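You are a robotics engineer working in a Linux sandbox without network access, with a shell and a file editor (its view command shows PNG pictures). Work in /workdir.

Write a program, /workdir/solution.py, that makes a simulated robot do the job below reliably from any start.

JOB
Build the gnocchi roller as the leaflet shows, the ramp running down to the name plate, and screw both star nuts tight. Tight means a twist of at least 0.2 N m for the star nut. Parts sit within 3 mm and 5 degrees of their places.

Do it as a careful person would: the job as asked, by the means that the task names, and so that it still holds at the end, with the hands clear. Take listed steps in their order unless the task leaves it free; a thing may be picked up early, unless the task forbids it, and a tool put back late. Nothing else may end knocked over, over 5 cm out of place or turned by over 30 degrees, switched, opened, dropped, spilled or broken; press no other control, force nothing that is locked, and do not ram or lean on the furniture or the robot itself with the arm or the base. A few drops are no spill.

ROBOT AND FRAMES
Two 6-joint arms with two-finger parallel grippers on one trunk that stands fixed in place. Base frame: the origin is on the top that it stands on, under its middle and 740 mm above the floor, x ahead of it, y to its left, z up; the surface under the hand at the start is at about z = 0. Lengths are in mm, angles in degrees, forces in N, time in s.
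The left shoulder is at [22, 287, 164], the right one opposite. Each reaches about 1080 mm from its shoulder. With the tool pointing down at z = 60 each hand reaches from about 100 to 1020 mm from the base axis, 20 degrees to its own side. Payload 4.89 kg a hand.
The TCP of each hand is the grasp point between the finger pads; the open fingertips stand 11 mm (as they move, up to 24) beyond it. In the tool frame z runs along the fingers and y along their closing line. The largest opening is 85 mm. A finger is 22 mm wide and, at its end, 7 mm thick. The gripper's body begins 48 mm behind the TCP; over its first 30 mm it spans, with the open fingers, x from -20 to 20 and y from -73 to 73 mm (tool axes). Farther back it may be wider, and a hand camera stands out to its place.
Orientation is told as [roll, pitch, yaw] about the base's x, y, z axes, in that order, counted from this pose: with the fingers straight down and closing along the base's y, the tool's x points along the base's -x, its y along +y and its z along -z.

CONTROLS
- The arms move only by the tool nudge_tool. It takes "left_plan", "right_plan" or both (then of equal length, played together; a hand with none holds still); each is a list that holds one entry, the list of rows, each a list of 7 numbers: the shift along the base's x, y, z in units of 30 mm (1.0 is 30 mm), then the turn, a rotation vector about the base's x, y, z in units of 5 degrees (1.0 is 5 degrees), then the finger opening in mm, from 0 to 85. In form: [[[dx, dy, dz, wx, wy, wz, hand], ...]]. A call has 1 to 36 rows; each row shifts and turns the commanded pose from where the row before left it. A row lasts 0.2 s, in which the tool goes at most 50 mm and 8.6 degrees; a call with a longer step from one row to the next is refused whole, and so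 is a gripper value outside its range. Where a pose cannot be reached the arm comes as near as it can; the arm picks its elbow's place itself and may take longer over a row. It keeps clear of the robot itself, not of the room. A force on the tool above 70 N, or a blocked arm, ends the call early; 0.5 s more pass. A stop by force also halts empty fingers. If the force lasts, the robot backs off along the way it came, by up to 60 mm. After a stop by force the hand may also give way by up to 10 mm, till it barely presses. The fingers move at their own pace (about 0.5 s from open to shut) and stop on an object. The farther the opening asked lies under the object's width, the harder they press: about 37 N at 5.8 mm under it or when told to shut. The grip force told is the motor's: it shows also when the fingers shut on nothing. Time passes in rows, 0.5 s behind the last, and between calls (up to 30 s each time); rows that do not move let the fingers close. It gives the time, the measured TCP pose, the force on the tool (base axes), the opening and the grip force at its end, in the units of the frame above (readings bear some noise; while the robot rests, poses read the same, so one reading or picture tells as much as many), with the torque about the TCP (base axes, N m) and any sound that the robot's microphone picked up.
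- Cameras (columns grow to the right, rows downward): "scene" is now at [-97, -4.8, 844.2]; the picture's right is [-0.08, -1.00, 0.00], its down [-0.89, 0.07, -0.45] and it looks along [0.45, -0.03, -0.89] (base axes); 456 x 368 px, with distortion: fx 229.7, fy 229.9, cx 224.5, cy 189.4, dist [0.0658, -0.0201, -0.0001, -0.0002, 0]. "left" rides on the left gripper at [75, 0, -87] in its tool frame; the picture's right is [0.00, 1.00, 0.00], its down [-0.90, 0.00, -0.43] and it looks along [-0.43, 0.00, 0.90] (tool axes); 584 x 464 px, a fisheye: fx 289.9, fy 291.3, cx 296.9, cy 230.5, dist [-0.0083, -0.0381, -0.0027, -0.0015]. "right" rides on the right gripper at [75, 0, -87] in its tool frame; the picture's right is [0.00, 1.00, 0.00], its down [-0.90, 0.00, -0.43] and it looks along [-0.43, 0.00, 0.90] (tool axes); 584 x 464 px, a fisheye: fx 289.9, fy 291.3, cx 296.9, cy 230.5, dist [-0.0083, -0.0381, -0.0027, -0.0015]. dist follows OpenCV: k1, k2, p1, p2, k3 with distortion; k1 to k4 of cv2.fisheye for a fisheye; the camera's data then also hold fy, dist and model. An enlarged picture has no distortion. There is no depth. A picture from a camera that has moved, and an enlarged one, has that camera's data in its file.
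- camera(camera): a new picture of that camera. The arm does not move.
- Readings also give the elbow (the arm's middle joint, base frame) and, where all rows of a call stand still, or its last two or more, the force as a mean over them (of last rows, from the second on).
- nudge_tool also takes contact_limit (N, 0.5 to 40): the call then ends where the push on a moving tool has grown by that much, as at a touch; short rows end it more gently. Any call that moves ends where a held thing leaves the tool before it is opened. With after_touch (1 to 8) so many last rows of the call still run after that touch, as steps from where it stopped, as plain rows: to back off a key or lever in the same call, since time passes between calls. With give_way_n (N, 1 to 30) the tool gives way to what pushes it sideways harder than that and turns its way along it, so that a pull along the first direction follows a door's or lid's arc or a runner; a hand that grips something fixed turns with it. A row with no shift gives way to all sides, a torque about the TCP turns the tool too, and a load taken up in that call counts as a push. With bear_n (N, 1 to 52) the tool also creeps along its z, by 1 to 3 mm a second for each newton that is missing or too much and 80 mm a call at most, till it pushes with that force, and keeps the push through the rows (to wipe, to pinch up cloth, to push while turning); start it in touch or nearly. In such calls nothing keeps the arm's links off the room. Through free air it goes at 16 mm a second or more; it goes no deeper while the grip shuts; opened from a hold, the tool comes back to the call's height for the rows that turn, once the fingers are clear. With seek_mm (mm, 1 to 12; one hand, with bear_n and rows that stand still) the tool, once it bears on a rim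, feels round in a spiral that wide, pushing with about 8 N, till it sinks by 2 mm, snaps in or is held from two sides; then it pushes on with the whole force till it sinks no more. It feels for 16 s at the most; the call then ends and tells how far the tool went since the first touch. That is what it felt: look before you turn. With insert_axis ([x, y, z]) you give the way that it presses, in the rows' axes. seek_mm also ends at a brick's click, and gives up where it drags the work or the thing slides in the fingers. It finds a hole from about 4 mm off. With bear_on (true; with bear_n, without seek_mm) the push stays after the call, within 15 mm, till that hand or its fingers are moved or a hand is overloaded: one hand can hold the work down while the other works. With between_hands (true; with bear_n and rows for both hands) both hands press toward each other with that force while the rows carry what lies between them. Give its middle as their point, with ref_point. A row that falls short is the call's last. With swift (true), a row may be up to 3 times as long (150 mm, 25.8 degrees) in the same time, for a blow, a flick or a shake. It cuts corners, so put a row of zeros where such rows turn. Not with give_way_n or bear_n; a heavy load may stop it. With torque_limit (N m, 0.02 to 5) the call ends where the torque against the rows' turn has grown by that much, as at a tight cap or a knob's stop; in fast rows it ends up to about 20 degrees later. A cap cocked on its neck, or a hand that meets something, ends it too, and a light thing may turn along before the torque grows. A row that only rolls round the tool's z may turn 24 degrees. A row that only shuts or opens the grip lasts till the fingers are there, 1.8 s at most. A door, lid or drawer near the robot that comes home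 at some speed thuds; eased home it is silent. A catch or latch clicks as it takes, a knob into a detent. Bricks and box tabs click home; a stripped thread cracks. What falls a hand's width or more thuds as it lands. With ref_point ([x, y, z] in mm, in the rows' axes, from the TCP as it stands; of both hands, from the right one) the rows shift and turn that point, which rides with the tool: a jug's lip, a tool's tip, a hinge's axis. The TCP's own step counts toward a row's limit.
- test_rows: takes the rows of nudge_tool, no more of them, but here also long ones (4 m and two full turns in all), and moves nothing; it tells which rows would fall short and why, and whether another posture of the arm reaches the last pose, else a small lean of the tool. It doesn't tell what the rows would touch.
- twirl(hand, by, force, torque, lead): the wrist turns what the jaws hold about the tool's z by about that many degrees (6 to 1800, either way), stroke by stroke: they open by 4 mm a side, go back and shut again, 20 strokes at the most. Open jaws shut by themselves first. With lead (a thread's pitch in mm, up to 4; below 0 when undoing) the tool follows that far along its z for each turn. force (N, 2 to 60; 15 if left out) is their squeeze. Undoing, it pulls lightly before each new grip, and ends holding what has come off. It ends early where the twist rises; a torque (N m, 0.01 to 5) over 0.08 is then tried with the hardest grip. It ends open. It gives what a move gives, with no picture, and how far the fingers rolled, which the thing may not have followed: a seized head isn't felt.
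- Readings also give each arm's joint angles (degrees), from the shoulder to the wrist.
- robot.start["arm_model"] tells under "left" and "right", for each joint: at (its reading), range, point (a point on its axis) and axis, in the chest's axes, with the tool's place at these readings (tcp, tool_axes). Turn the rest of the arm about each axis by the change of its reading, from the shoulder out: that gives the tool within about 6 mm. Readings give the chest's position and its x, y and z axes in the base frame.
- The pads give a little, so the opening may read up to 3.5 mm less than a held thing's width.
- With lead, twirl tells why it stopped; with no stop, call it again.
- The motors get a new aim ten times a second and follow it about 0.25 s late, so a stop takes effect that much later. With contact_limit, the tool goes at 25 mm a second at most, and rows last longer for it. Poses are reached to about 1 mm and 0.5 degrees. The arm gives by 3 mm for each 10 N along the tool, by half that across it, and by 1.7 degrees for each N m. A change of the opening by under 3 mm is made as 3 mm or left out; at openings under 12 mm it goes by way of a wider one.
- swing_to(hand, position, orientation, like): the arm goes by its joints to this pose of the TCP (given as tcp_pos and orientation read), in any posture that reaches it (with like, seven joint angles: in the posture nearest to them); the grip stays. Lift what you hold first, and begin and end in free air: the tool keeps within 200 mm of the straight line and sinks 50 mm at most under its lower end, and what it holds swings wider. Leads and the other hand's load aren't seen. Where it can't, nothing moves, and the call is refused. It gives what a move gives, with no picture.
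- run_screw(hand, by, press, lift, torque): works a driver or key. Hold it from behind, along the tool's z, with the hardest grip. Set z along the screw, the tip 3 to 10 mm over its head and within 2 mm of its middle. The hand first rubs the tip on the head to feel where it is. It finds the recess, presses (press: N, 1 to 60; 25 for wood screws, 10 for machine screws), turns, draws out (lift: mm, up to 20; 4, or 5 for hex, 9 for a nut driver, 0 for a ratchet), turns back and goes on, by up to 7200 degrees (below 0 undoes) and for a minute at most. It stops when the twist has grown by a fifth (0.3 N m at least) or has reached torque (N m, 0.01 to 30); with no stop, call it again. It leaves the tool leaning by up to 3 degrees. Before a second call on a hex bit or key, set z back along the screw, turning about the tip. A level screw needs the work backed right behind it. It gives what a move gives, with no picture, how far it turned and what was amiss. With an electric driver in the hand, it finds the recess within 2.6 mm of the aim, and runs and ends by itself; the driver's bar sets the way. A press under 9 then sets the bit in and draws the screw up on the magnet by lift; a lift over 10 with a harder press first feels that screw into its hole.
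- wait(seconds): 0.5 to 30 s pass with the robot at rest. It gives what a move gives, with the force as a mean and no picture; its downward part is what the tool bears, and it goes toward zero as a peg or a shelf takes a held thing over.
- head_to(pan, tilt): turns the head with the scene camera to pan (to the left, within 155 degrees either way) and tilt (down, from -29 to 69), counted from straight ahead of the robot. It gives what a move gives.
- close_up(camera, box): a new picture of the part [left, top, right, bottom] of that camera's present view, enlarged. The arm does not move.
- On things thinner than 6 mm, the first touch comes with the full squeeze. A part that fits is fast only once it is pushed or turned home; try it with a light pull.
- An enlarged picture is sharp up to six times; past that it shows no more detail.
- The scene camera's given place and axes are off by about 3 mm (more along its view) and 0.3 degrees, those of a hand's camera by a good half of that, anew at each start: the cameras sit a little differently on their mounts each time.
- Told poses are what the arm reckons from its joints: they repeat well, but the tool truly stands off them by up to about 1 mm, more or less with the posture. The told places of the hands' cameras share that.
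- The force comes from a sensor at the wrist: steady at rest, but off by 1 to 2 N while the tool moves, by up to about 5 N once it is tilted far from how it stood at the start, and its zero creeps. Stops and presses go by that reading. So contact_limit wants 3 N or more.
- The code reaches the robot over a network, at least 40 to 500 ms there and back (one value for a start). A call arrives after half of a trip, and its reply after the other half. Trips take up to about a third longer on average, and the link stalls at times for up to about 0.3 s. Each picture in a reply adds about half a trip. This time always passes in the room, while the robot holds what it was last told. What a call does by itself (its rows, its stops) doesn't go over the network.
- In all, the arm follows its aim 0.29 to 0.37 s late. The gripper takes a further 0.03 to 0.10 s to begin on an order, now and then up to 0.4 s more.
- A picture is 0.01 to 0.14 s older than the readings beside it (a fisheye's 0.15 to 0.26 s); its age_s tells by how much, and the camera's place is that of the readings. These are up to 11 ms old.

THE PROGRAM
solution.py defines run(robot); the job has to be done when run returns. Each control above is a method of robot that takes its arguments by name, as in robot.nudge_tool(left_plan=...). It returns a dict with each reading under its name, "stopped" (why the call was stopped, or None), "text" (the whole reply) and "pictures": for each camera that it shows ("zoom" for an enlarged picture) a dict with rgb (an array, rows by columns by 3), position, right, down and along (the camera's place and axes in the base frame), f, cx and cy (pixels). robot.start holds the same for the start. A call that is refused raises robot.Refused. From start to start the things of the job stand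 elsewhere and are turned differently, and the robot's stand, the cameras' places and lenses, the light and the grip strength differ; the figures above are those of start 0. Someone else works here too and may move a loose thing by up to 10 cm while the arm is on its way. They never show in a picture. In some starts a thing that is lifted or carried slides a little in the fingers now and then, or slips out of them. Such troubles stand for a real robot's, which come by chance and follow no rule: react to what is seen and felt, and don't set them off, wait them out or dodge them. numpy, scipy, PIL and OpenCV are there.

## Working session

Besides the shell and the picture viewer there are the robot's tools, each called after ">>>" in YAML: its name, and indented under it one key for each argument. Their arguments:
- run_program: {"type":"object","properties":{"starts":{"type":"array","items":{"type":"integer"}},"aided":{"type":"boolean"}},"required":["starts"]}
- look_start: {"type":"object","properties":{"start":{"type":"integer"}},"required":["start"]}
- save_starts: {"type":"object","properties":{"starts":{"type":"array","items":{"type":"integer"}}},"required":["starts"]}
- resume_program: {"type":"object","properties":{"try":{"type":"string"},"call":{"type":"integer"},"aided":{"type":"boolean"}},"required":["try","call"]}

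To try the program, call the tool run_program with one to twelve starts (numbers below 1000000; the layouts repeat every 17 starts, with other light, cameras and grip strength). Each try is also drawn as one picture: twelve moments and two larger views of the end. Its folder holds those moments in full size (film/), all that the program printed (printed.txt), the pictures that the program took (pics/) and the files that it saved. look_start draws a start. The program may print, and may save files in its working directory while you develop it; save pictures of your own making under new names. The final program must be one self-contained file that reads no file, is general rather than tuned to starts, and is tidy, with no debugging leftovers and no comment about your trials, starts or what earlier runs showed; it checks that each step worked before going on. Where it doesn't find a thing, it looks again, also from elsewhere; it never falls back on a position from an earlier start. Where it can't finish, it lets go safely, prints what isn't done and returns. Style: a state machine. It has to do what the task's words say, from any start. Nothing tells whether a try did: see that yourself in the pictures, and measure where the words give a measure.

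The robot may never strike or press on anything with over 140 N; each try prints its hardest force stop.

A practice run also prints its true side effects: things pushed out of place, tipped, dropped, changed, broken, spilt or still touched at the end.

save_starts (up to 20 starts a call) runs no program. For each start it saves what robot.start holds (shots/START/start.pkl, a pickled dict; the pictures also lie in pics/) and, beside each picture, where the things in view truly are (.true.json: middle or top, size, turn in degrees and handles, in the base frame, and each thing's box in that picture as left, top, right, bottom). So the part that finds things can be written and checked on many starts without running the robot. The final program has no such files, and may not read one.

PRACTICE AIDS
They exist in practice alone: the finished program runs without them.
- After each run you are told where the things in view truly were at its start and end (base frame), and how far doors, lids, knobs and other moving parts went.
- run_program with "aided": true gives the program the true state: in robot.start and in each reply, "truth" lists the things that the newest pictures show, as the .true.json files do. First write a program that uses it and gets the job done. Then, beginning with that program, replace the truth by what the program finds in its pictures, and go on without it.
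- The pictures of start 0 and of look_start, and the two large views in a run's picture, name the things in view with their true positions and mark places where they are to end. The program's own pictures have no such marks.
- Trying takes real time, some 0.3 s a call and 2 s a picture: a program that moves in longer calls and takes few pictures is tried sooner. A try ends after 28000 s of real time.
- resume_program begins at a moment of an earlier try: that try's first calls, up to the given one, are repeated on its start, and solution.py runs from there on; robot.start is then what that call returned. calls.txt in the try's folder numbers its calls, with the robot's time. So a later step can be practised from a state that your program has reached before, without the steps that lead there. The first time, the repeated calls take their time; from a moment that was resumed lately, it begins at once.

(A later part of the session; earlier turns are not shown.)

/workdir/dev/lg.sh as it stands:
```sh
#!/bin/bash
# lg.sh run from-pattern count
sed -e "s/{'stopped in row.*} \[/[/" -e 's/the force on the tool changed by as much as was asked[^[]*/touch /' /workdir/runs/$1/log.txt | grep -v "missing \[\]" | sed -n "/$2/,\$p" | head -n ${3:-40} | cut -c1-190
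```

```bash
cd /workdir && cat src/h_plan.py
```

```text
# ---------------------------------------------------------------- planning

STEEPEST = 64.0
HOVER, BACK_OFF = 70.0, 50.0
HEADROOM, ELBOW_ROOM = 27.0, 5.0

Place = collections.namedtuple("Place", "pose cost")
Plan = collections.namedtuple("Plan", "cost hand part grasp place opening release")
Fingers = collections.namedtuple("Fingers", "cost opening")


class Purpose(enum.IntEnum):
    """What a part is picked up for. The value tells how often it has to be taken anew after that, at most."""
    MOUNT = 0    # to set it in its place
    STAND = 1    # to stand it on a board so that it can be set in from there
    LAY = 2      # to lay it where it can be stood up
    MOVE = 3     # to move it where it can be laid down


ASIDE = list(Purpose)[1:]
DETOURS = (0, 12, 15, 24)    # what each purpose costs before any move is counted
EASIEST = 3.5                # about the least that a move of a detour costs


def thinned(points, cell):
    return points[np.unique(points // cell, axis=0, return_index=True)[1]]


def finite(costs):
    """The indices of the finite costs; if there are none, of the first one."""
    return np.flatnonzero(np.isfinite(costs)) if np.isfinite(costs).any() else [0]


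def ball_gaps(points, centres, radii):
    return (np.linalg.norm(points[..., None, :] - centres, axis=-1) - radii).min(-1)


def turns_between(a, b):
    return np.degrees(np.arccos(np.clip(((a[..., :3, :3] * b[..., :3, :3]).sum((-1, -2)) - 1) / 2, -1, 1)))


class Room:
    """All that a hand, its arm and the part that it handles have to keep clear of. Plans are made with the full
    margins and carried out with a share of them, so that they outlast a closer look."""

    def __init__(self, world, hand, part=None, share=0.4):
        self.hand, self.part, self.share = hand, part, share
        self.hulls, self.top = world.hulls(part), world.top(part)
        self.skyline = Relief(self.hulls, 28)
        self.points = np.concatenate([apply(thing.pose, thing.shape.points) for thing in world.standing(part)])
        other = next(other for other in hand.body.hands if other is not hand)
        _, _, centres, radii = other.arm.balls(other.pose[None])
        gripper = apply(other.pose, [[0, 0, -20], [0, 0, -70], [0, 0, -120], [50, 0, -100]])
        columns = [each.arm.root * [1, 1, share] for each in (hand, other) for share in (0.2, 0.6, 1)]
        centres, radii = np.r_[columns, centres[0], gripper], np.r_[[60] * 6, radii, [60] * 4]
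        self.robot_balls = centres, radii
        other_arm = (centres[3:, None] + radii[3:, None, None] * BALL).reshape(-1, 3)
        rim = [] if world.leaflet.pose is None else [apply(world.leaflet.pose, LEAFLET.shape.edge_points)]
        self.tree = cKDTree(self.points)
        self.coarse_tree = cKDTree(np.concatenate([thinned(self.points, 12), other_arm, *rim]))
        self.finger_cache = {}

    def arm_gaps(self, poses):
        """For each tool pose: how near the arm comes to anything (far below 0 if out of reach), and its roll."""
        leeway, roll, centres, radii = self.hand.arm.balls(poses)
        distances = self.coarse_tree.query(centres, distance_upper_bound=95)[0]
        return np.where(leeway > self.share, (np.minimum(distances, centres[..., 2]) - radii).min(1), -np.inf), roll

    def strain(self, poses):
        """How awkward it is for the arm to come to each tool pose and to leave it; infinite where it will not do."""
        lean = np.degrees(np.arccos(np.clip(-poses[..., 2, 2], -1, 1)))
        costs, upright = np.full(lean.shape, np.inf), lean < STEEPEST
        if upright.any():
            gaps, roll = self.arm_gaps(poses[upright])
            gaps = np.minimum(gaps, self.arm_gaps(backed(poses[upright], BACK_OFF))[0])
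            costs[upright] = np.where(gaps > self.share * ELBOW_ROOM, (lean[upright] / 32) ** 2 + (roll / 150) ** 2
                                      + (np.maximum(0, 32 - gaps) / 10) ** 2, np.inf)
        for pose in self.hand.shunned:
            near = np.linalg.norm(poses[..., :2, 3] - pose[:2, 3], axis=-1) < 130
            costs += 3 * near * np.exp(-(turns_between(poses, pose) / 25) ** 2)
        return costs

    def handling(self, places, options):
        """For each place and each grasp: how awkward it is to put the part there, or to take it from there."""
        poses = np.array([place.pose for place in places])[:, None] @ np.array([grasp.pose for grasp in options])
        clear = np.transpose([(poses[:, i, 2, :3] @ gripper_shape(round(grasp.width)).corners.T).min(1)
                              for i, grasp in enumerate(options)]) + poses[..., 2, 3] > BOARD_TOP
        costs = np.full(clear.shape, np.inf)
        costs[clear] = np.concatenate([self.strain(few) for few in np.array_split(poses[clear], len(places) // 8 + 1)])
        return costs + [[place.cost] for place in places]

    def prospects(self, options, places, goals):
        """For each place: the least cost of taking the part on from there to one of these goals."""
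        costs = self.handling(goals, options).min(0) + [grasp.cost for grasp in options]
        usable = finite(costs)
        return (self.handling(places, [options[i] for i in usable]) + costs[usable]).min(1)

    def gap(self, shape, poses, reach=10.0):
        """How near a shape comes to the table and the things at any of these poses."""
        points = np.concatenate([apply(pose, shape.points) for pose in poses])
        gap = min(points[:, 2].min(), self.hulls.distance(points, reach).min())
        if gap > 0:
            near = self.tree.query_ball_point(apply(poses[0], shape.middle), shape.radius + reach)
            if near:
                gap = min(gap, shape.hulls.distance(apply(inv(poses[0]), self.points[near]), reach).min())
        return gap

    def fingers(self, pose, width):
        """The best opening to come to a grasp with or to leave it with, and a cost for how tight that is."""
        key = (width, *(pose[:3] * [10, 10, 10, 1]).round(1).ravel())
        if key not in self.finger_cache:
            shut = self.gap(gripper_shape(round(width)), [lifted(pose, height) for height in (0, 15, 40, 80)])
            room, opening = shut, None
            for spare in (2.5, 4, 6, 9) * bool(shut > 0.5):
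                wider = min(round(width + 2 * spare), WIDEST)
                gap = self.gap(gripper_shape(wider), [backed(pose, back) for back in (0, 12, 35, HOVER)])
                gap = min(gap, 0.35 * (wider - width))
                if opening is not None and gap <= room:
                    break
                room, opening = gap, wider
            room = min(room, shut)
            self.finger_cache[key] = Fingers(0.6 * max(0, 5 - room) if room > 0.5 else np.inf, opening)
        return self.finger_cache[key]

    def outline(self, hold):
        """Points of the gripper and of its load, in the tool frame."""
        points = gripper_shape(60).points[::4]
        return points if hold is None else np.r_[points, apply(hold, self.part.shape.points[::4])]

    def above(self, pose, hold=None, headroom=HEADROOM):
        """The tool pose, raised over all things. With a load, which may slip, only over those that are near."""
        points = apply(pose, self.outline(hold))
        ground = self.top if hold is None else self.skyline.under(points)
        return lifted(pose, max(0.0, np.max(ground + headroom - points[:, 2])))

    def flight(self, start, end, hold, headroom):
        """Stops from above one tool pose to above another. A load goes no higher than it has to."""
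        ends = [self.above(pose, hold, headroom) for pose in (start, end)]
        if hold is None:
            return ends
        poses = np.array([start, *self.hand.sweep([start, lifted(end, start[2, 3] - end[2, 3])], 25, 10)])
        poses[:, 2, 3] = 0
        heights = maximum_filter1d([self.above(pose, hold, headroom)[2, 3] for pose in poses], 3)
        heights[[0, -1]] = np.maximum(heights[[0, -1]], [pose[2, 3] for pose in ends])
        poses[:, 2, 3] = np.minimum(np.maximum.accumulate(heights), np.maximum.accumulate(heights[::-1])[::-1])
        return list(poses)

    def swept(self, stops, hold):
        """The tool poses on a way from stop to stop, and the points of the gripper and its load at each."""
        poses, outline = self.hand.sweep(stops, 25, 10), self.outline(hold)
        return poses, np.array([apply(pose, outline) for pose in poses])

    def arm_clear(self, stops, hold, margin):
        """Whether on this way the arm keeps its distance from everything, and the hand from the robot."""
        poses, points = self.swept(stops, hold)
        gaps, roll = self.arm_gaps(poses)
        if gaps.min() < margin or np.abs(np.diff(roll, prepend=roll[0])).max() > 90:
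            return False
        _, _, centres, radii = self.hand.arm.balls(poses)
        few, upper_arm = points[:, ::12], slice(0, len(radii) // 2)
        return min(ball_gaps(few, *self.robot_balls).min(),
                   ball_gaps(few, centres[:, None, upper_arm], radii[upper_arm]).min()) > 8

    def route(self, start, end, hold=None):
        """Stops on a way from one tool pose to another: up, across and down. None if there is no way."""
        first, last = self.arm_gaps(np.array([start, end]))[0]
        for margin, headroom in itertools.product((25.0, 10 * self.share), (HEADROOM, 60, 110, 170, 250)):
            stops = self.flight(start, end, hold, headroom)
            arm_margin = min(margin, max(first, -8) - 2, max(last, self.share * ELBOW_ROOM) - 2)
            if (self.arm_clear([start, *stops, end], hold, arm_margin)
                    and self.hulls.distance(self.swept(stops, hold)[1].reshape(-1, 3), margin).min() >= margin
                    and self.gap(gripper_shape(40), backed(straight(end, stops[-1], 25, 10), 10)) > 0
                    and self.gap(gripper_shape(40), backed(straight(stops[0], start, 25, 10)[:-1], 10)) > -4):
                return [*stops, end]
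        return None

    def way_back(self, end):
        """A way to a pose, if need be by going back along the hand's trail till a way opens."""
        trail = [self.hand.pose, *self.hand.trail[::-1]]
        for i in range(0, len(trail), 4):
            stops = self.route(trail[i], end)
            if stops:
                return trail[1:i + 1] + stops
        return trail[1:] + [end]

    def viewpoints(self, point, distance):
        """Tool poses from which the hand's camera sees a point past the fingers, the easiest first."""
        aim = inv(shift(*CAMERA_PLACE + distance * np.array([-0.2, 0, 1])))
        poses = np.array([shift(*point) @ rot_z(yaw) @ DOWNWARD @ aim for yaw in range(0, 360, 30)])
        costs = self.strain(poses) + turns_between(poses, self.hand.pose) / 180
        return [poses[i] for i in np.argsort(costs) if np.isfinite(costs[i])]

    def way_to(self, pose):
        """A way for the empty hand that the robot agrees with, or None."""
        stops = self.route(self.hand.pose, pose)
        return stops if stops and self.hand.reaches(stops) else None

    def plan(self, options, places, holding=False):
        """The cheapest way to take the part with one of these grasps to one of these places, or None."""
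        holds = np.array([grasp.pose for grasp in options])
        picks = self.part.pose @ holds
        costs = np.array([grasp.cost for grasp in options]) + (
            0 if holding else self.strain(picks) + turns_between(picks, self.hand.pose) / 300)
        usable = finite(costs)
        goals = np.array([place.pose for place in places])[:, None] @ holds[usable]
        totals = (costs[usable] + self.handling(places, [options[i] for i in usable])
                  + turns_between(goals, picks[usable]) / 300)
        queue = [(totals[j, i], 0, j, i) for j, i in np.argwhere(np.isfinite(totals))]
        heapq.heapify(queue)
        ways_in, misses = {}, 0
        while queue and misses < 12:
            cost, stage, j, i = heapq.heappop(queue)
            grasp, pick, goal = options[usable[i]], picks[usable[i]], goals[j, i]
            if stage < 2:
                cost += 0 if holding and stage == 0 else self.fingers((pick, goal)[stage], grasp.width).cost
                if np.isfinite(cost) and ways_in.get(i, True) is not None:
                    heapq.heappush(queue, (cost, stage + 1, j, i))
                continue
            if i not in ways_in:
                stops = [] if holding else self.route(self.hand.pose, backed(pick, HOVER))
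                ways_in[i] = stops if holding or stops and self.hand.reaches(stops + [pick]) else None
            if ways_in[i] is not None:
                stops = self.route(pick, goal, inv(grasp.pose))
                if stops and self.hand.reaches(ways_in[i] + [pick] + stops):
                    return Plan(cost, self.hand, self.part, grasp, places[j].pose,
                                self.fingers(pick, grasp.width).opening, self.fingers(goal, grasp.width).opening)
                misses += 1
        return None


def final_places(world, step):
    """The poses in which a step's part is right."""
    return [Place(world.base.pose @ step.place @ rot_x(spin) @ like, abs(spin) / 40)
            for spin in step.spins for like in step.kind.likenesses]


def resting_places(world, part, rests):
    """Free places on the boards where a part can be put down in one of these ways."""
    hulls, kind = world.hulls(part, *world.boards), part.kind
    spots = []
    for board in world.boards:
        if board.pose is not None:
            seats = np.array([seat[:2, 3] for _, seat in board.kind.seats])
            edge = min(kind.shape.radius, 45)
            spots += [apply(board.pose, spot + BOARD_TOP * UP) for spot in lattice(110 - edge, 135 - edge, 20)
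                      if np.linalg.norm(seats - spot[:2], axis=1).min() > 60]
    spots = np.array(spots).reshape(-1, 3)
    room = np.min([hulls.distance(spots + height * UP, 150.0) for height in (5, 25, 60)], axis=0) if len(spots) else 0
    costs = (np.linalg.norm(spots - TABLE_MIDDLE, axis=1) / 200 + np.linalg.norm(spots - part.middle, axis=1) / 500
             + np.maximum(0, 300 - spots[:, 0]) / 50 + np.maximum(0, kind.shape.radius + 50 - room) / 15)
    chosen = []
    for i in np.argsort(costs):
        if len(chosen) < 4 and all(np.linalg.norm(spots[i] - spots[j]) > 70 for j in chosen):
            chosen.append(i)
    rests = {tuple((rest @ like)[2, :3].round(2)): rest @ like for rest in rests for like in kind.likenesses}
    rests = sorted(rests.values(), key=lambda rest: -rest[2, :3] @ part.pose[2, :3])[:4]
    places = []
    for i, rest, yaw in itertools.product(chosen, rests, range(0, 360, 30)):
        pose = rot_z(yaw) @ rest
        pose = shift(*spots[i] - apply(pose, kind.shape.middle) * [1, 1, 0]) @ pose
        pose = lifted(pose, BOARD_TOP - apply(pose, kind.shape.points)[:, 2].min())
        if hulls.distance(apply(pose, kind.shape.points[::5])).min() > 8:
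            places.append(Place(pose, costs[i]))
    return places
```

```bash
cd /workdir && cat src/g_world.py
```

```text
# ---------------------------------------------------------------- what stands where

FOUND, SURE, PLAIN = 0.5, 0.66, 0.8
FINE = (2, 1.2, 0.8, 0.6)
UNSEEN = Sighting(None, 0.0, 0.0, 0.0)


class Thing:
    """Its pose is None while it is not known to lie anywhere. Clarity is how well the head last saw it,
    handled how often it has been picked up."""

    def __init__(self, kind, pose=None):
        self.kind, self.shape, self.pose, self.clarity = kind, kind.shape, pose, 0.0
        self.handled = 0

    @property
    def hulls(self):
        return self.shape.hulls.moved(self.pose)

    @property
    def corners(self):
        return apply(self.pose, self.shape.corners)

    @property
    def middle(self):
        return apply(self.pose, self.shape.middle)

    def put(self, pose):
        self.pose = pose if self.pose is None else self.kind.nearest(pose, self.pose)


def merit(sighting):
    return sighting.merit


class Relief:
    """The heights of things over the table, each top widened by a margin or, if that is below 0, narrowed."""

    cell = 2.0

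    def __init__(self, hulls, margin, floor=0.0):
        self.size = int(2 * TABLE_REACH / self.cell)
        self.heights = np.full((self.size, self.size), floor, np.float32)
        for corners in sorted((solid.corners for solid in hulls.solids), key=lambda c: c[:, 2].max()):
            if corners[:, 2].max() < 180:
                cv2.fillConvexPoly(self.heights, cv2.convexHull(self.cells(corners)), float(corners[:, 2].max()))
        width = 2 * round(abs(margin) / self.cell) + 1
        self.heights = (cv2.dilate if margin > 0 else cv2.erode)(self.heights, np.ones((width, width)))

    def cells(self, points):
        cells = (points[..., :2] - TABLE_MIDDLE[:2] + TABLE_REACH) / self.cell + 0.5
        return cells.astype(np.int32).clip(0, self.size - 1)

    def under(self, points):
        cells = self.cells(points)
        return self.heights[cells[..., 1], cells[..., 0]]


class World:
    """The base carries the parts that are mounted; the list of parts holds the loose ones."""

    def __init__(self):
        self.base, self.leaflet = Thing(BASE), Thing(LEAFLET)
        self.boards = [Thing(FRAME_BOARD), Thing(ROLLER_BOARD)]
        self.parts = [Thing(step.kind) for step in STEPS]
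        self.mast = Thing(MAST, np.eye(4))

    def standing(self, *without):
        things = [self.base, self.leaflet, *self.boards, *self.parts, self.mast]
        return [thing for thing in things if thing.pose is not None and thing not in without]

    def loose(self, *without):
        return [part for part in self.standing(*without) if part in self.parts]

    def hulls(self, *without):
        return sum((thing.hulls for thing in self.standing(*without)), Hulls())

    def top(self, *without):
        """The height of the tallest thing but the leaflet."""
        things = self.standing(self.leaflet, self.mast, *without)
        return max([ROD_TOP] + [apply(thing.pose, thing.shape.points)[:, 2].max() for thing in things])

    def in_the_way(self, step):
        """The loose parts of other kinds that lie under a step's part when that is in its place, or in its swing."""
        place, shape = self.base.pose @ step.place, step.kind.shape
        cover = cKDTree(apply(place, shape.points)[:, :2])
        swing = sum((shape.hulls.moved(place @ rot_x(spin)) for spin in step.spins), Hulls())
        others = {part: apply(part.pose, part.shape.points) for part in self.loose() if part.kind is not step.kind}
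        return [part for part, points in others.items()
                if cover.query(points[:, :2])[0].min() < 8 or swing.distance(points).min() < 6]

    def beside(self, thing):
        """The loose parts that lie close against a thing."""
        hulls = thing.hulls
        return [part for part in self.loose(thing) if hulls.distance(apply(part.pose, part.shape.points)).min() < 25]

    def mount(self, part):
        self.parts.remove(part)
        self.base.shape = self.base.shape.carrying(part.shape, inv(self.base.pose) @ part.pose)

    def relief(self, thing):
        """What the thing may lie on; till the boards are found, a part is taken to lie on one."""
        if thing not in self.parts:
            return Relief(Hulls(), 0)
        floor = BOARD_TOP * any(board.pose is None for board in self.boards)
        return Relief(self.hulls(thing, *self.loose()), -4, floor)

    def likely_spots(self, thing, view, middle=TABLE_MIDDLE, reach=TABLE_REACH, count=4):
        """Places where the picture shows the thing's colour and no known thing accounts for it."""
        shape, colour = thing.shape, thing.kind.colour
        coloured = shape.skin_points[shape.skin_colours == colour]
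        extent = np.sqrt(np.sort(coloured.var(0))[1:].mean())
        step = float(np.clip(extent / 5, 2.5, 8))
        points = middle * [1, 1, 0] + lattice(reach, reach, step)
        points[:, 2] = self.relief(thing).under(points) + np.abs(coloured[:, 2]).mean()
        view = view.without([part.corners for part in self.loose(thing)])
        paint = np.float32(view.pick(view.paints[colour], view.project(points)) * view.shows(points))
        for other in self.standing(thing):
            showing = np.flatnonzero(paint > 0.1)
            behind = unit(points[showing] - view.eye) * 250 * (other.kind.colour in (colour, "paper"))
            paint[showing] *= ~other.hulls.hides(points[showing] + behind, view.eye, 3.0)
        side = int(np.sqrt(len(points)))
        paint = cv2.GaussianBlur(paint.reshape(side, side), (0, 0), 0.8 * extent / step,
                                 borderType=cv2.BORDER_CONSTANT)
        spots = []
        while len(spots) < count and paint.max() > 0.1:
            row, column = np.unravel_index(paint.argmax(), paint.shape)
            spots.append(points[row * side + column])
            cv2.circle(paint, (int(column), int(row)), int(1.5 * extent / step + 2), 0, -1)
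        return spots

    def search(self, thing, view, spots, rests):
        """The best sighting of a thing near any of these spots, lying in any of these ways."""
        kind, shape = thing.kind, thing.shape
        others, relief = self.hulls(thing), self.relief(thing)
        view = view.without([part.corners for part in self.loose(thing)])
        step = float(np.clip(shape.radius / 18, 2.5, 8))
        feet = np.r_[some(shape.corners, 40), some(shape.skin_points, 60)]
        candidates = []
        for spot, rest in itertools.product(spots, rests):
            upright = rest[2, 2] > 0.999
            period = 360 / sum(like[2, 2] > 0.999 for like in kind.likenesses) if upright else 360
            shifts = spot + lattice(kind.spread, kind.spread, step)
            for yaw in np.arange(0, max(period, 60), np.clip(110 * step / shape.radius, 4, 15)):
                pose = rot_z(yaw) @ rest @ shift(*-kind.key)
                low = apply(pose, feet)
                shifts[:, 2] = (relief.under(low + shifts[:, None]) - low[:, 2]).max(1) - kind.sink * upright
                merits = rate_shifts(shape, pose, shifts, view, others, step)
                candidates.append((merits.max(), shift(*shifts[merits.argmax()]) @ pose, upright))
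        tried, best = [], UNSEEN
        for _, pose, upright in sorted(candidates, key=lambda candidate: -candidate[0])[:120]:
            if len(tried) < 10 and all(kind.apart(pose, other) > 2.5 * step for other in tried):
                tried.append(pose)
                tilt = 0.5 if upright else 6.0
                sighting = fit(shape, pose, view, others, [6, 6, 4 if thing.handled else 1.5, tilt, tilt, 8],
                               reaches=(1.5 * step, step, 2, 1.2, 0.8))
                sunk = np.mean(others.distance(apply(sighting.pose, shape.skin_points)) < -4)
                if sighting.merit > best.merit and (sunk < 0.06 or thing not in self.parts):
                    best = sighting
        return best

    def track(self, thing, view):
        """A sighting of a thing at its last place. Edges that run side by side are easily taken for each
        other, so a fit that leaves doubt is begun again from the likeliest shifts."""
        shape, others, pose, slack = thing.shape, self.hulls(thing), levelled(thing.pose), [4, 4, 0.5, 0.2, 0.2, 2]
        if thing in self.parts:
            tilt = 1.5 if thing.pose[2, 2] > 0.999 else 6.0
            pose, slack = thing.pose, [5, 5, 1.5, tilt, tilt, 5]
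        best, shifts = fit(shape, pose, view, others, slack), lattice(12, 12, 1.5)
        for yaw in (0, 1.2, -1.2):
            if best.merit < PLAIN and best.seen > 0.05:
                turned = shift(*thing.middle) @ rot_z(yaw) @ shift(*-thing.middle) @ pose
                merits = rate_shifts(shape, turned, shifts, view, others, 1.5)
                for _ in range(2):
                    start = shifts[merits.argmax()]
                    merits[np.linalg.norm(shifts - start, axis=1) < 3.1] = 0
                    best = max(best, fit(shape, shift(*start) @ turned, view, others, slack, reaches=FINE), key=merit)
        return best

    def locate(self, thing, view):
        """A sighting of a thing at or near its last place, however it lies."""
        seen, spots = self.track(thing, view), [apply(thing.pose, thing.kind.key)]
        if seen.merit < (0.75 if thing in self.parts else FOUND):
            spots += self.likely_spots(thing, view, spots[0], 45.0, 1) if thing in self.parts else []
            found = self.search(thing, view, spots, thing.kind.rests_to(3))
            seen = found if found.merit > seen.merit + 0.03 else seen
        return self.or_fallen(seen, thing, view, spots) if seen.merit < 0.75 else seen

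    def or_fallen(self, seen, thing, view, spots):
        """This sighting, or a clearly better one of a part that has been handled and now lies askew."""
        found = self.search(thing, view, spots, thing.kind.tumbles) if thing.handled else UNSEEN
        return found if found.merit > max(0.6, seen.merit + 0.04) else seen

    def pick_out(self, thing, view, poses, slack):
        """The best sighting of a thing that should be close to one of these poses."""
        others = self.hulls(thing)
        poses = sorted(poses, key=lambda pose: -judge(thing.shape, pose, view, others).merit)
        return max((fit(thing.shape, pose, view, others, slack) for pose in poses[:3]), key=merit)

    def find(self, thing, view, ranks=2):
        """Searches at the thing's last place and round it, then on the boards, then all over the table."""
        areas = [(board.pose[:3, 3], 200.0, 3) for board in self.boards if board.pose is not None]
        areas = areas * (thing in self.parts) + [(TABLE_MIDDLE, TABLE_REACH, 4)]
        best, rests = UNSEEN, thing.kind.rests_to(ranks)
        if thing.pose is not None:
            best = self.search(thing, view, [apply(thing.pose, thing.kind.key)], rests)
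            areas.insert(0, (thing.pose[:3, 3], 140.0 + thing.kind.spread, 2))
        for area in areas:
            if best.merit < SURE:
                best = max(best, self.search(thing, view, self.likely_spots(thing, view, *area), rests), key=merit)
        if best.merit < SURE and thing.handled:
            return self.or_fallen(best, thing, view, self.likely_spots(thing, view, count=2))
        return self.along_card(best.pose, view) if thing is self.leaflet and best.pose is not None else best

    def along_card(self, pose, view):
        """The leaflet faces the work. Its ruled lines pass for its ends: of all shifts along it, the one that
        explains most wins."""
        others, pose = self.hulls(self.leaflet), pose @ rot_z(180 * (apply(inv(pose), TABLE_MIDDLE)[1] > 0))
        fits = [fit(LEAFLET.shape, levelled(pose @ shift(x)), view, others, [6, 6, 1, 0.3, 0.3, 3], reaches=(9, 5, 2))
                for x in leans(240)]
        best = max(fits, key=lambda sighting: sighting.match ** 2 * sighting.seen)
        return fit(LEAFLET.shape, levelled(best.pose), view, others, [4, 4, 0.5, 0.2, 0.2, 2])

    def find_board(self, board, view):
        """A board is looked for under the first part that it holds."""
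        kind, seat = board.kind.seats[0]
        anchor = max([self.search(part, view, self.likely_spots(part, view, count=5), [turn(rotvec(seat))])
                      for part in self.parts if part.kind is kind] + [UNSEEN], key=merit)
        if anchor.merit > FOUND:
            board.pose = levelled(anchor.pose @ inv(seat))
            seen = self.locate(board, view)
            if seen.merit < 0.35:
                seen = self.search(board, view, anchor.pose[:3, 3] + lattice(90, 90, 90), board.kind.rests[0])
            if seen.merit > 0.35:
                board.put(seen.pose)

    def find_landmarks(self, view):
        for thing in (self.leaflet, self.base):
            if thing.pose is None:
                self.note(thing, self.find(thing, view))

    def take_stock(self, view, ranks=2):
        """Finds what the view shows of all that has no known place: first on the boards' holders, then anywhere."""
        self.find_landmarks(view)
        for board in self.boards:
            if board.pose is None:
                self.find_board(board, view)
            for (kind, seat), part in itertools.product(board.kind.seats, self.parts):
                if part.kind is kind and part.pose is None and board.pose is not None:
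                    self.note(part, self.search(part, view, [apply(board.pose @ seat, kind.key)], kind.rests[0]))
        for part in sorted(self.parts, key=lambda part: -part.shape.radius):
            if part.pose is None:
                self.note(part, self.find(part, view, ranks))

    def note(self, thing, seen):
        if seen.merit > FOUND:
            thing.put(seen.pose)
            thing.clarity = seen.merit

    def review(self, view):
        """Checks all things against the head's view, and searches for those that have moved."""
        doubtful = []
        for thing in self.standing(self.mast):
            seen = self.track(thing, view)
            if seen.merit < max(0.35, 0.8 * thing.clarity):
                doubtful.append((thing, seen))
            elif np.linalg.norm((apply(seen.pose, thing.shape.corners) - thing.corners)[:, :2], axis=1).max() > 8:
                self.note(thing, seen)
            else:
                thing.clarity = seen.merit
        for thing, seen in doubtful:
            found = self.find(thing, view, ranks=3)
            if found.merit > max(FOUND, seen.merit + 0.1):
                self.note(thing, found)
            elif seen.merit > 0.4 or seen.seen < 0.25:
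                thing.clarity = seen.merit
            elif thing not in (self.leaflet, *self.boards):
                thing.pose = None
        self.take_stock(view, ranks=3 if doubtful else 2)
```

```bash
cd /workdir && cat runs/019_start40/printed.txt | head -40; dev/lg.sh 019_start40 "second side frame" 140
```

```text
Setback in CARRY: stopped in row 6 (right hand): the held thing left the tool; the commanded pose is now the measured one
The ramp is in place.
The first side frame is in place.
Setback in CARRY: stopped in row 11 (right hand): the held thing left the tool; the commanded pose is now the measured one
Setback in CARRY: stopped in row 12 (left hand): the held thing left the tool; the commanded pose is now the measured one
Setback in GRASP: the fingers shut to 15 mm instead of 26
Setback in GRASP: the fingers did not get round the part: stopped in row 12 (left hand): the force on the tool changed by as much as was asked; the commanded pose now lies on the row's line, as far along as the tool got
Setback in GRASP: the fingers did not get round the part: stopped in row 12 (right hand): the force on the tool changed by as much as was asked; the commanded pose now lies on the row's line, as far along as the tool got
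Setback in GRASP: the fingers did not get round the part: stopped in row 12 (left hand): the force on the tool changed by as much as was asked; the commanded pose now lies on the row's line, as far along as the tool got
Setback in GRASP: the fingers did not get round the part: stopped in row 12 (right hand): the force on the tool changed by as much as was asked; the commanded pose now lies on the row's line, as far along as the tool got
Setback in GRASP: the fingers did not get round the part: stopped in row 13 (right hand): the force on the tool changed by as much as was asked; the commanded pose now lies on the row's line, as far along as the tool got
Setback in GRASP: the fingers did not get round the part: stopped in row 12 (left hand): the force on the tool changed by as much as was asked; the commanded pose now lies on the row's line, as far along as the tool got
Setback in GRASP: the fingers did not get round the part: stopped in row 12 (left hand): the force on the tool changed by as much as was asked; the commanded pose now lies on the row's line, as far along as the tool got
Not done: second side frame, plain roller, crank roller, hopper, first star nut, second star nut, dough pusher
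SURVEY t=286 cpu=71 wall=12:19:29 call~139 second side frame
CHOOSE t=291 cpu=74 wall=12:19:54 call~149 second side frame
  plan MOUNT right c1.5 w 16 open 34 34 lean 0>0 from [380.4 -325.9 16.0] tilt0 yaw90 to [416.1 68.1 19.8] tilt0 yaw90
APPROACH t=291 cpu=74 wall=12:20:02 call~153 second side frame
   see d025 side frame d [0.3 0.0 0.7 -0.1 -0.2 0.0] m0.87 e0.88 c0.87 s1.00
   see d026 side frame d [-0.2 0.1 -0.4 0.0 0.1 -0.0] m0.91 e0.94 c0.85 s1.00
GRASP t=307 cpu=75 wall=12:20:20 call~158 second side frame
  gap 15.8
CARRY t=320 cpu=75 wall=12:20:44 call~164 second side frame
    ! nudge_tool row 11 (right hand): the held thing left the tool  [400.3 -106.3 165.6] F [0.1 -0.6 0.8] T [0.09, 0.0, 0.0] gap 5.8
  SETBACK stopped in row 11 (right hand): the held thing left the tool; the commanded pose is now the measured one
RECOVER t=326 cpu=75 wall=12:21:00 call~166 second side frame
SURVEY t=331 cpu=75 wall=12:21:08 call~168 second side frame
   note side frame [397.1 -165.4 15.0] tilt0 yaw89 m0.90 moved 94
CHOOSE t=336 cpu=82 wall=12:21:32 call~178 second side frame
  plan MOUNT left c1.6 w 16 open 34 34 lean 0>0 from [397.1 -165.4 15.0] tilt0 yaw89 to [416.1 68.1 19.8] tilt0 yaw90
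APPROACH t=336 cpu=82 wall=12:21:46 call~182 second side frame
   see d028 side frame d [-0.4 1.6 0.9 0.2 -0.4 0.3] m0.89 e0.88 c0.90 s1.00
   see d029 side frame d [-0.3 -0.1 0.1 -0.0 0.1 -0.1] m0.92 e0.94 c0.89 s1.00
GRASP t=357 cpu=83 wall=12:22:04 call~187 second side frame
  gap 15.8
CARRY t=371 cpu=83 wall=12:22:29 call~194 second side frame
    ! nudge_tool row 12 (left hand): the held thing left the tool {'heard': 'thud'} [413.1 33.3 224.9] F [-0.1 0.2 0.8] T [0.02, -0.04, 0.01] gap 6.5
  SETBACK stopped in row 12 (left hand): the held thing left the tool; the commanded pose is now the measured one
RECOVER t=377 cpu=83 wall=12:22:46 call~196 second side frame
SURVEY t=382 cpu=83 wall=12:22:56 call~198 second side frame
   note side frame [324.3 99.9 29.0] tilt93 yaw33 m0.66 moved 233
CHOOSE t=387 cpu=92 wall=12:23:25 call~208 second side frame
  plan LAY right c63.6 w 25.8 open 44 44 lean 6>0 from [324.3 99.9 29.0] tilt93 yaw-147 to [431.3 -247.6 24.0] tilt90 yaw61
APPROACH t=387 cpu=94 wall=12:23:46 call~212 second side frame
   see d031 side frame d [2.5 0.5 -7.0 -0.1 -13.2 -1.3] m0.85 e0.88 c0.76 s0.98
   see d032 side frame d [-0.2 0.5 0.3 -0.1 -0.1 0.0] m0.92 e0.95 c0.85 s0.84
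GRASP t=441 cpu=158 wall=12:26:00 call~217 second side frame
    ! nudge_tool row 12 (right hand): touch {'the right forearm leant on something, up to 9 N': ''} [323.8 24.9 48.6] F [-1.3 -0.1 1.9] T [0.04, -0.04, -0.02] gap 44.3
    feel short by [-1.0 0.1 2.8]
    ! nudge_tool row 1 (right hand): the force on the tool passed its limit at 70 N (the readings are from  {'stops so far': '1, the hardest at 70 N'} [323.2 24.6 50.8] F [-2.7 -2.2 5.6] T [
  SETBACK the fingers shut to 15 mm instead of 26
  gap 15.1
RECOVER t=455 cpu=158 wall=12:26:27 call~224 second side frame
    ! nudge_tool  {'stops so far': '1, the hardest at 70 N'} [323.0 24.5 50.8] F [-0.4 -0.7 0.3] T [0.11, -0.03, 0.02] gap 44.3
    ! nudge_tool  {'stops so far': '1, the hardest at 70 N'} [307.2 21.4 97.6] F [-0.3 0.0 0.0] T [0.0, -0.02, -0.03] gap 44.3
SURVEY t=460 cpu=158 wall=12:26:38 call~226 second side frame
    ! nudge_tool  {'stops so far': '1, the hardest at 70 N'} [290.5 -209.6 620.8] F [-0.1 -0.1 0.4] T [0.01, -0.01, 0.0] gap 44.3
   note leaflet [165.8 13.0 1.5] tilt0 yaw90 m0.76 moved 16
CHOOSE t=466 cpu=161 wall=12:27:02 call~236 second side frame
  plan LAY left c69.1 w 78.2 open 85.0 85.0 lean 24>15 from [326.6 100.8 22.2] tilt91 yaw-171 to [452.5 -326.9 24.0] tilt90 yaw-89
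APPROACH t=466 cpu=163 wall=12:27:15 call~240 second side frame
    ! nudge_tool  {'stops so far': '1, the hardest at 70 N'} [309.9 4.8 177.5] F [0.2 -0.9 1.3] T [0.06, 0.09, 0.05] gap 85.0
   see d034 side frame d [0.6 -0.0 -0.5 0.3 -0.4 0.1] m0.89 e0.92 c0.84 s1.00
    ! nudge_tool  {'stops so far': '1, the hardest at 70 N'} [310.6 4.2 92.5] F [0.9 -0.5 2.0] T [-0.03, 0.2, 0.07] gap 85.0
   see d035 side frame d [-0.2 0.2 0.1 -0.1 -0.1 0.0] m0.92 e0.94 c0.86 s1.00
CHOOSE t=484 cpu=164 wall=12:27:33 call~244 second side frame
  plan LAY left c71.9 w 25.8 open 44 44 lean 19>0 from [327.0 101.0 21.8] tilt91 yaw-171 to [431.3 -332.6 24.0] tilt90 yaw-119
APPROACH t=484 cpu=165 wall=12:27:40 call~246 second side frame
    ! nudge_tool  {'stops so far': '1, the hardest at 70 N'} [302.7 21.0 178.6] F [0.1 -0.3 1.7] T [0.07, 0.08, 0.02] gap 44.3
   see d036 side frame d [0.4 -0.5 0.4 0.2 0.2 -0.0] m0.91 e0.94 c0.87 s0.96
    ! nudge_tool  {'stops so far': '1, the hardest at 70 N'} [302.9 21.2 111.4] F [0.2 0.0 1.8] T [0.03, 0.09, 0.01] gap 44.3
   see d037 side frame d [-0.3 0.3 -0.5 -0.2 -0.2 -0.0] m0.92 e0.94 c0.86 s0.84
GRASP t=493 cpu=166 wall=12:27:57 call~251 second side frame
    ! nudge_tool  {'stops so far': '1, the hardest at 70 N'} [306.0 21.3 101.6] F [-0.4 -0.4 1.7] T [0.06, 0.02, 0.03] gap 44.3
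    ! nudge_tool  {'stops so far': '1, the hardest at 70 N'} [312.1 22.9 83.1] F [0.0 -0.8 1.7] T [0.11, 0.07, 0.05] gap 44.3
    ! nudge_tool row 12 (left hand): touch {'stops so far': '1, the hardest at 70 N'} [324.1 24.5 48.8] F [0.3 -0.5 3.1] T [0.02, 0.18, 0.03] gap 44.3
    feel short by [-1.1 -0.2 3.8]
  SETBACK the fingers did not get round the part: stopped in row 12 (left hand): touch 
  gap 44.3
RECOVER t=501 cpu=166 wall=12:28:11 call~254 second side frame
    ! nudge_tool  {'stops so far': '1, the hardest at 70 N'} [324.1 24.5 48.8] F [0.6 -0.3 1.7] T [0.03, 0.15, 0.02] gap 49.3
    ! nudge_tool  {'stops so far': '1, the hardest at 70 N'} [308.4 21.3 95.5] F [-0.4 0.2 1.0] T [0.0, 0.0, -0.01] gap 49.3
SURVEY t=506 cpu=166 wall=12:28:23 call~256 second side frame
    ! nudge_tool  {'stops so far': '1, the hardest at 70 N'} [289.7 210.9 620.6] F [0.0 0.4 0.3] T [-0.04, -0.02, 0.0] gap 49.3
CHOOSE t=511 cpu=169 wall=12:28:48 call~266 second side frame
  plan LAY right c70.4 w 25.8 open 44 44 lean 19>0 from [327.1 100.8 21.7] tilt91 yaw-171 to [394.5 -268.8 24.0] tilt90 yaw121
APPROACH t=511 cpu=171 wall=12:29:00 call~270 second side frame
    ! nudge_tool  {'stops so far': '1, the hardest at 70 N'} [302.3 21.3 178.3] F [-0.3 -0.9 0.7] T [0.12, 0.01, 0.02] gap 44.3
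   see d039 side frame d [-0.0 -0.6 1.3 0.1 -0.1 -0.4] m0.91 e0.95 c0.82 s1.00
    ! nudge_tool  {'stops so far': '1, the hardest at 70 N'} [302.5 20.4 111.6] F [0.0 -0.6 0.6] T [0.09, 0.03, 0.03] gap 44.3
   see d040 side frame d [-0.2 0.2 -0.2 0.2 -0.2 0.2] m0.93 e0.96 c0.86 s1.00
GRASP t=530 cpu=172 wall=12:29:19 call~275 second side frame
    ! nudge_tool  {'stops so far': '1, the hardest at 70 N'} [304.5 20.6 102.8] F [-0.7 0.0 1.1] T [0.01, -0.02, -0.02] gap 44.3
    ! nudge_tool  {'stops so far': '1, the hardest at 70 N'} [311.7 22.5 83.4] F [-0.5 -0.4 0.9] T [0.06, 0.0, 0.0] gap 44.3
    ! nudge_tool  {'stops so far': '1, the hardest at 70 N'} [311.5 21.6 83.6] F [0.0 -0.1 0.2] T [0.02, 0.03, 0.0] gap 44.3
    ! nudge_tool row 12 (right hand): touch {'the right forearm leant on something, up to 8 N': '', 'stops so far': '1, the hardest at 70 N'} [323.4 23.3 48.6] F [-0.4 0.0 1.5] T [0.02, 0.08
    feel short by [-1.1 -0.9 3.0]
  SETBACK the fingers did not get round the part: stopped in row 12 (right hand): touch 
  gap 44.3
RECOVER t=539 cpu=172 wall=12:29:37 call~279 second side frame
    ! nudge_tool  {'stops so far': '1, the hardest at 70 N'} [323.3 23.3 48.6] F [0.3 -0.4 0.2] T [0.06, 0.07, 0.02] gap 49.7
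    ! nudge_tool  {'stops so far': '1, the hardest at 70 N'} [307.2 20.1 96.0] F [0.3 -0.2 0.5] T [0.04, 0.08, -0.01] gap 49.7
SURVEY t=544 cpu=172 wall=12:29:49 call~281 second side frame
    ! nudge_tool  {'stops so far': '1, the hardest at 70 N'} [290.3 -209.4 620.3] F [-0.3 0.0 -0.4] T [0.01, -0.03, 0.01] gap 49.7
CHOOSE t=550 cpu=175 wall=12:30:13 call~291 second side frame
  plan LAY left c71.7 w 25.8 open 44 44 lean 19>0 from [326.8 100.3 22.8] tilt92 yaw-170 to [431.3 -332.6 24.0] tilt90 yaw-119
APPROACH t=550 cpu=177 wall=12:30:26 call~295 second side frame
    ! nudge_tool  {'stops so far': '1, the hardest at 70 N'} [300.5 20.6 178.3] F [0.1 -0.9 1.8] T [0.12, 0.11, 0.06] gap 44.3
   see d042 side frame d [0.7 0.6 -0.4 -0.4 0.3 0.2] m0.94 e0.98 c0.85 s1.00
    ! nudge_tool  {'stops so far': '1, the hardest at 70 N'} [303.8 21.1 111.4] F [0.3 -0.3 1.9] T [0.02, 0.11, 0.02] gap 44.3
   see d043 side frame d [-0.3 0.3 0.2 0.1 0.2 0.1] m0.96 e0.98 c0.90 s1.00
GRASP t=568 cpu=178 wall=12:30:46 call~300 second side frame
    ! nudge_tool  {'stops so far': '1, the hardest at 70 N'} [306.0 21.7 102.7] F [1.0 -0.1 1.4] T [0.02, 0.18, 0.01] gap 44.3
    ! nudge_tool  {'stops so far': '1, the hardest at 70 N'} [312.7 23.1 84.3] F [-0.6 -0.3 1.6] T [0.04, -0.02, 0.01] gap 44.3
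    ! nudge_tool  {'stops so far': '1, the hardest at 70 N'} [312.7 22.9 83.2] F [-0.1 -0.6 1.6] T [0.08, 0.05, 0.06] gap 44.3
    ! nudge_tool row 12 (left hand): touch {'stops so far': '1, the hardest at 70 N'} [324.8 24.6 49.1] F [-0.3 -0.7 2.3] T [0.05, 0.07, 0.03] gap 44.3
    feel short by [-0.7 -0.5 3.4]
  SETBACK the fingers did not get round the part: stopped in row 12 (left hand): touch 
  gap 44.3
RECOVER t=577 cpu=178 wall=12:31:02 call~304 second side frame
    ! nudge_tool  {'stops so far': '1, the hardest at 70 N'} [324.8 24.6 49.0] F [0.0 0.2 1.6] T [-0.04, 0.07, -0.01] gap 49.3
    ! nudge_tool  {'stops so far': '1, the hardest at 70 N'} [310.0 22.8 96.1] F [-0.1 -1.0 0.8] T [0.13, 0.02, 0.03] gap 49.3
SURVEY t=583 cpu=178 wall=12:31:14 call~306 second side frame
    ! nudge_tool  {'stops so far': '1, the hardest at 70 N'} [289.7 210.5 620.9] F [-0.3 0.0 1.3] T [0.0, -0.04, 0.0] gap 49.3
CHOOSE t=588 cpu=181 wall=12:31:38 call~316 second side frame
  plan LAY left c71.4 w 78.2 open 85.0 85.0 lean 25>15 from [327.2 101.2 22.6] tilt92 yaw-170 to [452.5 -326.9 24.0] tilt90 yaw-89
APPROACH t=588 cpu=182 wall=12:31:50 call~320 second side frame
    ! nudge_tool  {'stops so far': '1, the hardest at 70 N'} [311.0 4.5 178.2] F [0.7 -0.5 1.5] T [-0.01, 0.14, 0.06] gap 85.3
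   see d045 side frame d [0.2 -0.6 -0.7 -0.1 -0.3 -0.1] m0.90 e0.93 c0.85 s1.00
    ! nudge_tool  {'stops so far': '1, the hardest at 70 N'} [310.5 4.2 92.9] F [0.5 -1.5 1.8] T [0.08, 0.16, 0.08] gap 85.3
   see d046 side frame d [-0.7 0.4 -0.1 0.0 0.2 0.1] m0.92 e0.95 c0.85 s1.00
CHOOSE t=606 cpu=184 wall=12:32:08 call~324 second side frame
    ! nudge_tool  {'stops so far': '1, the hardest at 70 N'} [289.4 209.9 621.1] F [0.3 0.3 0.4] T [-0.04, 0.05, -0.01] gap 85.3
CHOOSE t=615 cpu=185 wall=12:32:23 call~327 second side frame
  plan LAY right c73.0 w 25.8 open 44 44 lean 19>0 from [326.8 101.0 21.8] tilt91 yaw-171 to [431.3 -247.6 24.0] tilt90 yaw61
APPROACH t=615 cpu=186 wall=12:32:30 call~331 second side frame
    ! nudge_tool  {'stops so far': '1, the hardest at 70 N'} [302.0 22.0 177.8] F [-0.8 -0.1 0.2] T [0.03, -0.07, -0.01] gap 44.3
   see d047 side frame d [0.2 -0.5 1.0 0.3 0.3 -0.3] m0.89 e0.92 c0.81 s0.95
    ! nudge_tool  {'stops so far': '1, the hardest at 70 N'} [302.7 20.1 111.9] F [-0.5 0.2 0.4] T [-0.01, -0.03, -0.03] gap 44.3
   see d048 side frame d [0.3 0.4 -0.3 -0.2 -0.3 -0.1] m0.91 e0.94 c0.82 s0.84
GRASP t=626 cpu=188 wall=12:32:50 call~336 second side frame
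    ! nudge_tool  {'stops so far': '1, the hardest at 70 N'} [305.9 21.4 102.6] F [-1.3 -0.4 1.3] T [0.06, -0.1, 0.0] gap 44.3
    ! nudge_tool  {'stops so far': '1, the hardest at 70 N'} [312.1 22.9 83.1] F [0.1 -0.8 -0.2] T [0.12, 0.03, 0.03] gap 44.3
    ! nudge_tool row 12 (right hand): touch {'stops so far': '1, the hardest at 70 N'} [324.9 24.5 48.8] F [-1.5 0.0 1.0] T [0.05, -0.09, -0.02] gap 44.3
    feel short by [-0.1 -0.3 3.1]
  SETBACK the fingers did not get round the part: stopped in row 12 (right hand): touch 
  gap 44.3
RECOVER t=634 cpu=188 wall=12:33:02 call~339 second side frame
    ! nudge_tool  {'stops so far': '1, the hardest at 70 N'} [324.8 24.5 48.8] F [-1.0 -0.2 0.4] T [0.04, -0.09, -0.01] gap 49.7
    ! nudge_tool  {'stops so far': '1, the hardest at 70 N'} [309.0 21.7 95.4] F [0.0 0.7 -0.7] T [-0.07, -0.01, -0.05] gap 49.7
SURVEY t=639 cpu=188 wall=12:33:12 call~341 second side frame
    ! nudge_tool  {'stops so far': '1, the hardest at 70 N'} [289.7 -209.5 620.9] F [-0.2 0.1 1.1] T [-0.02, -0.03, 0.01] gap 49.7
CHOOSE t=644 cpu=191 wall=12:33:37 call~351 second side frame
  plan LAY left c71.6 w 78.2 open 85.0 85.0 lean 25>15 from [327.3 100.8 22.5] tilt92 yaw-171 to [452.5 -326.9 24.0] tilt90 yaw-89
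```

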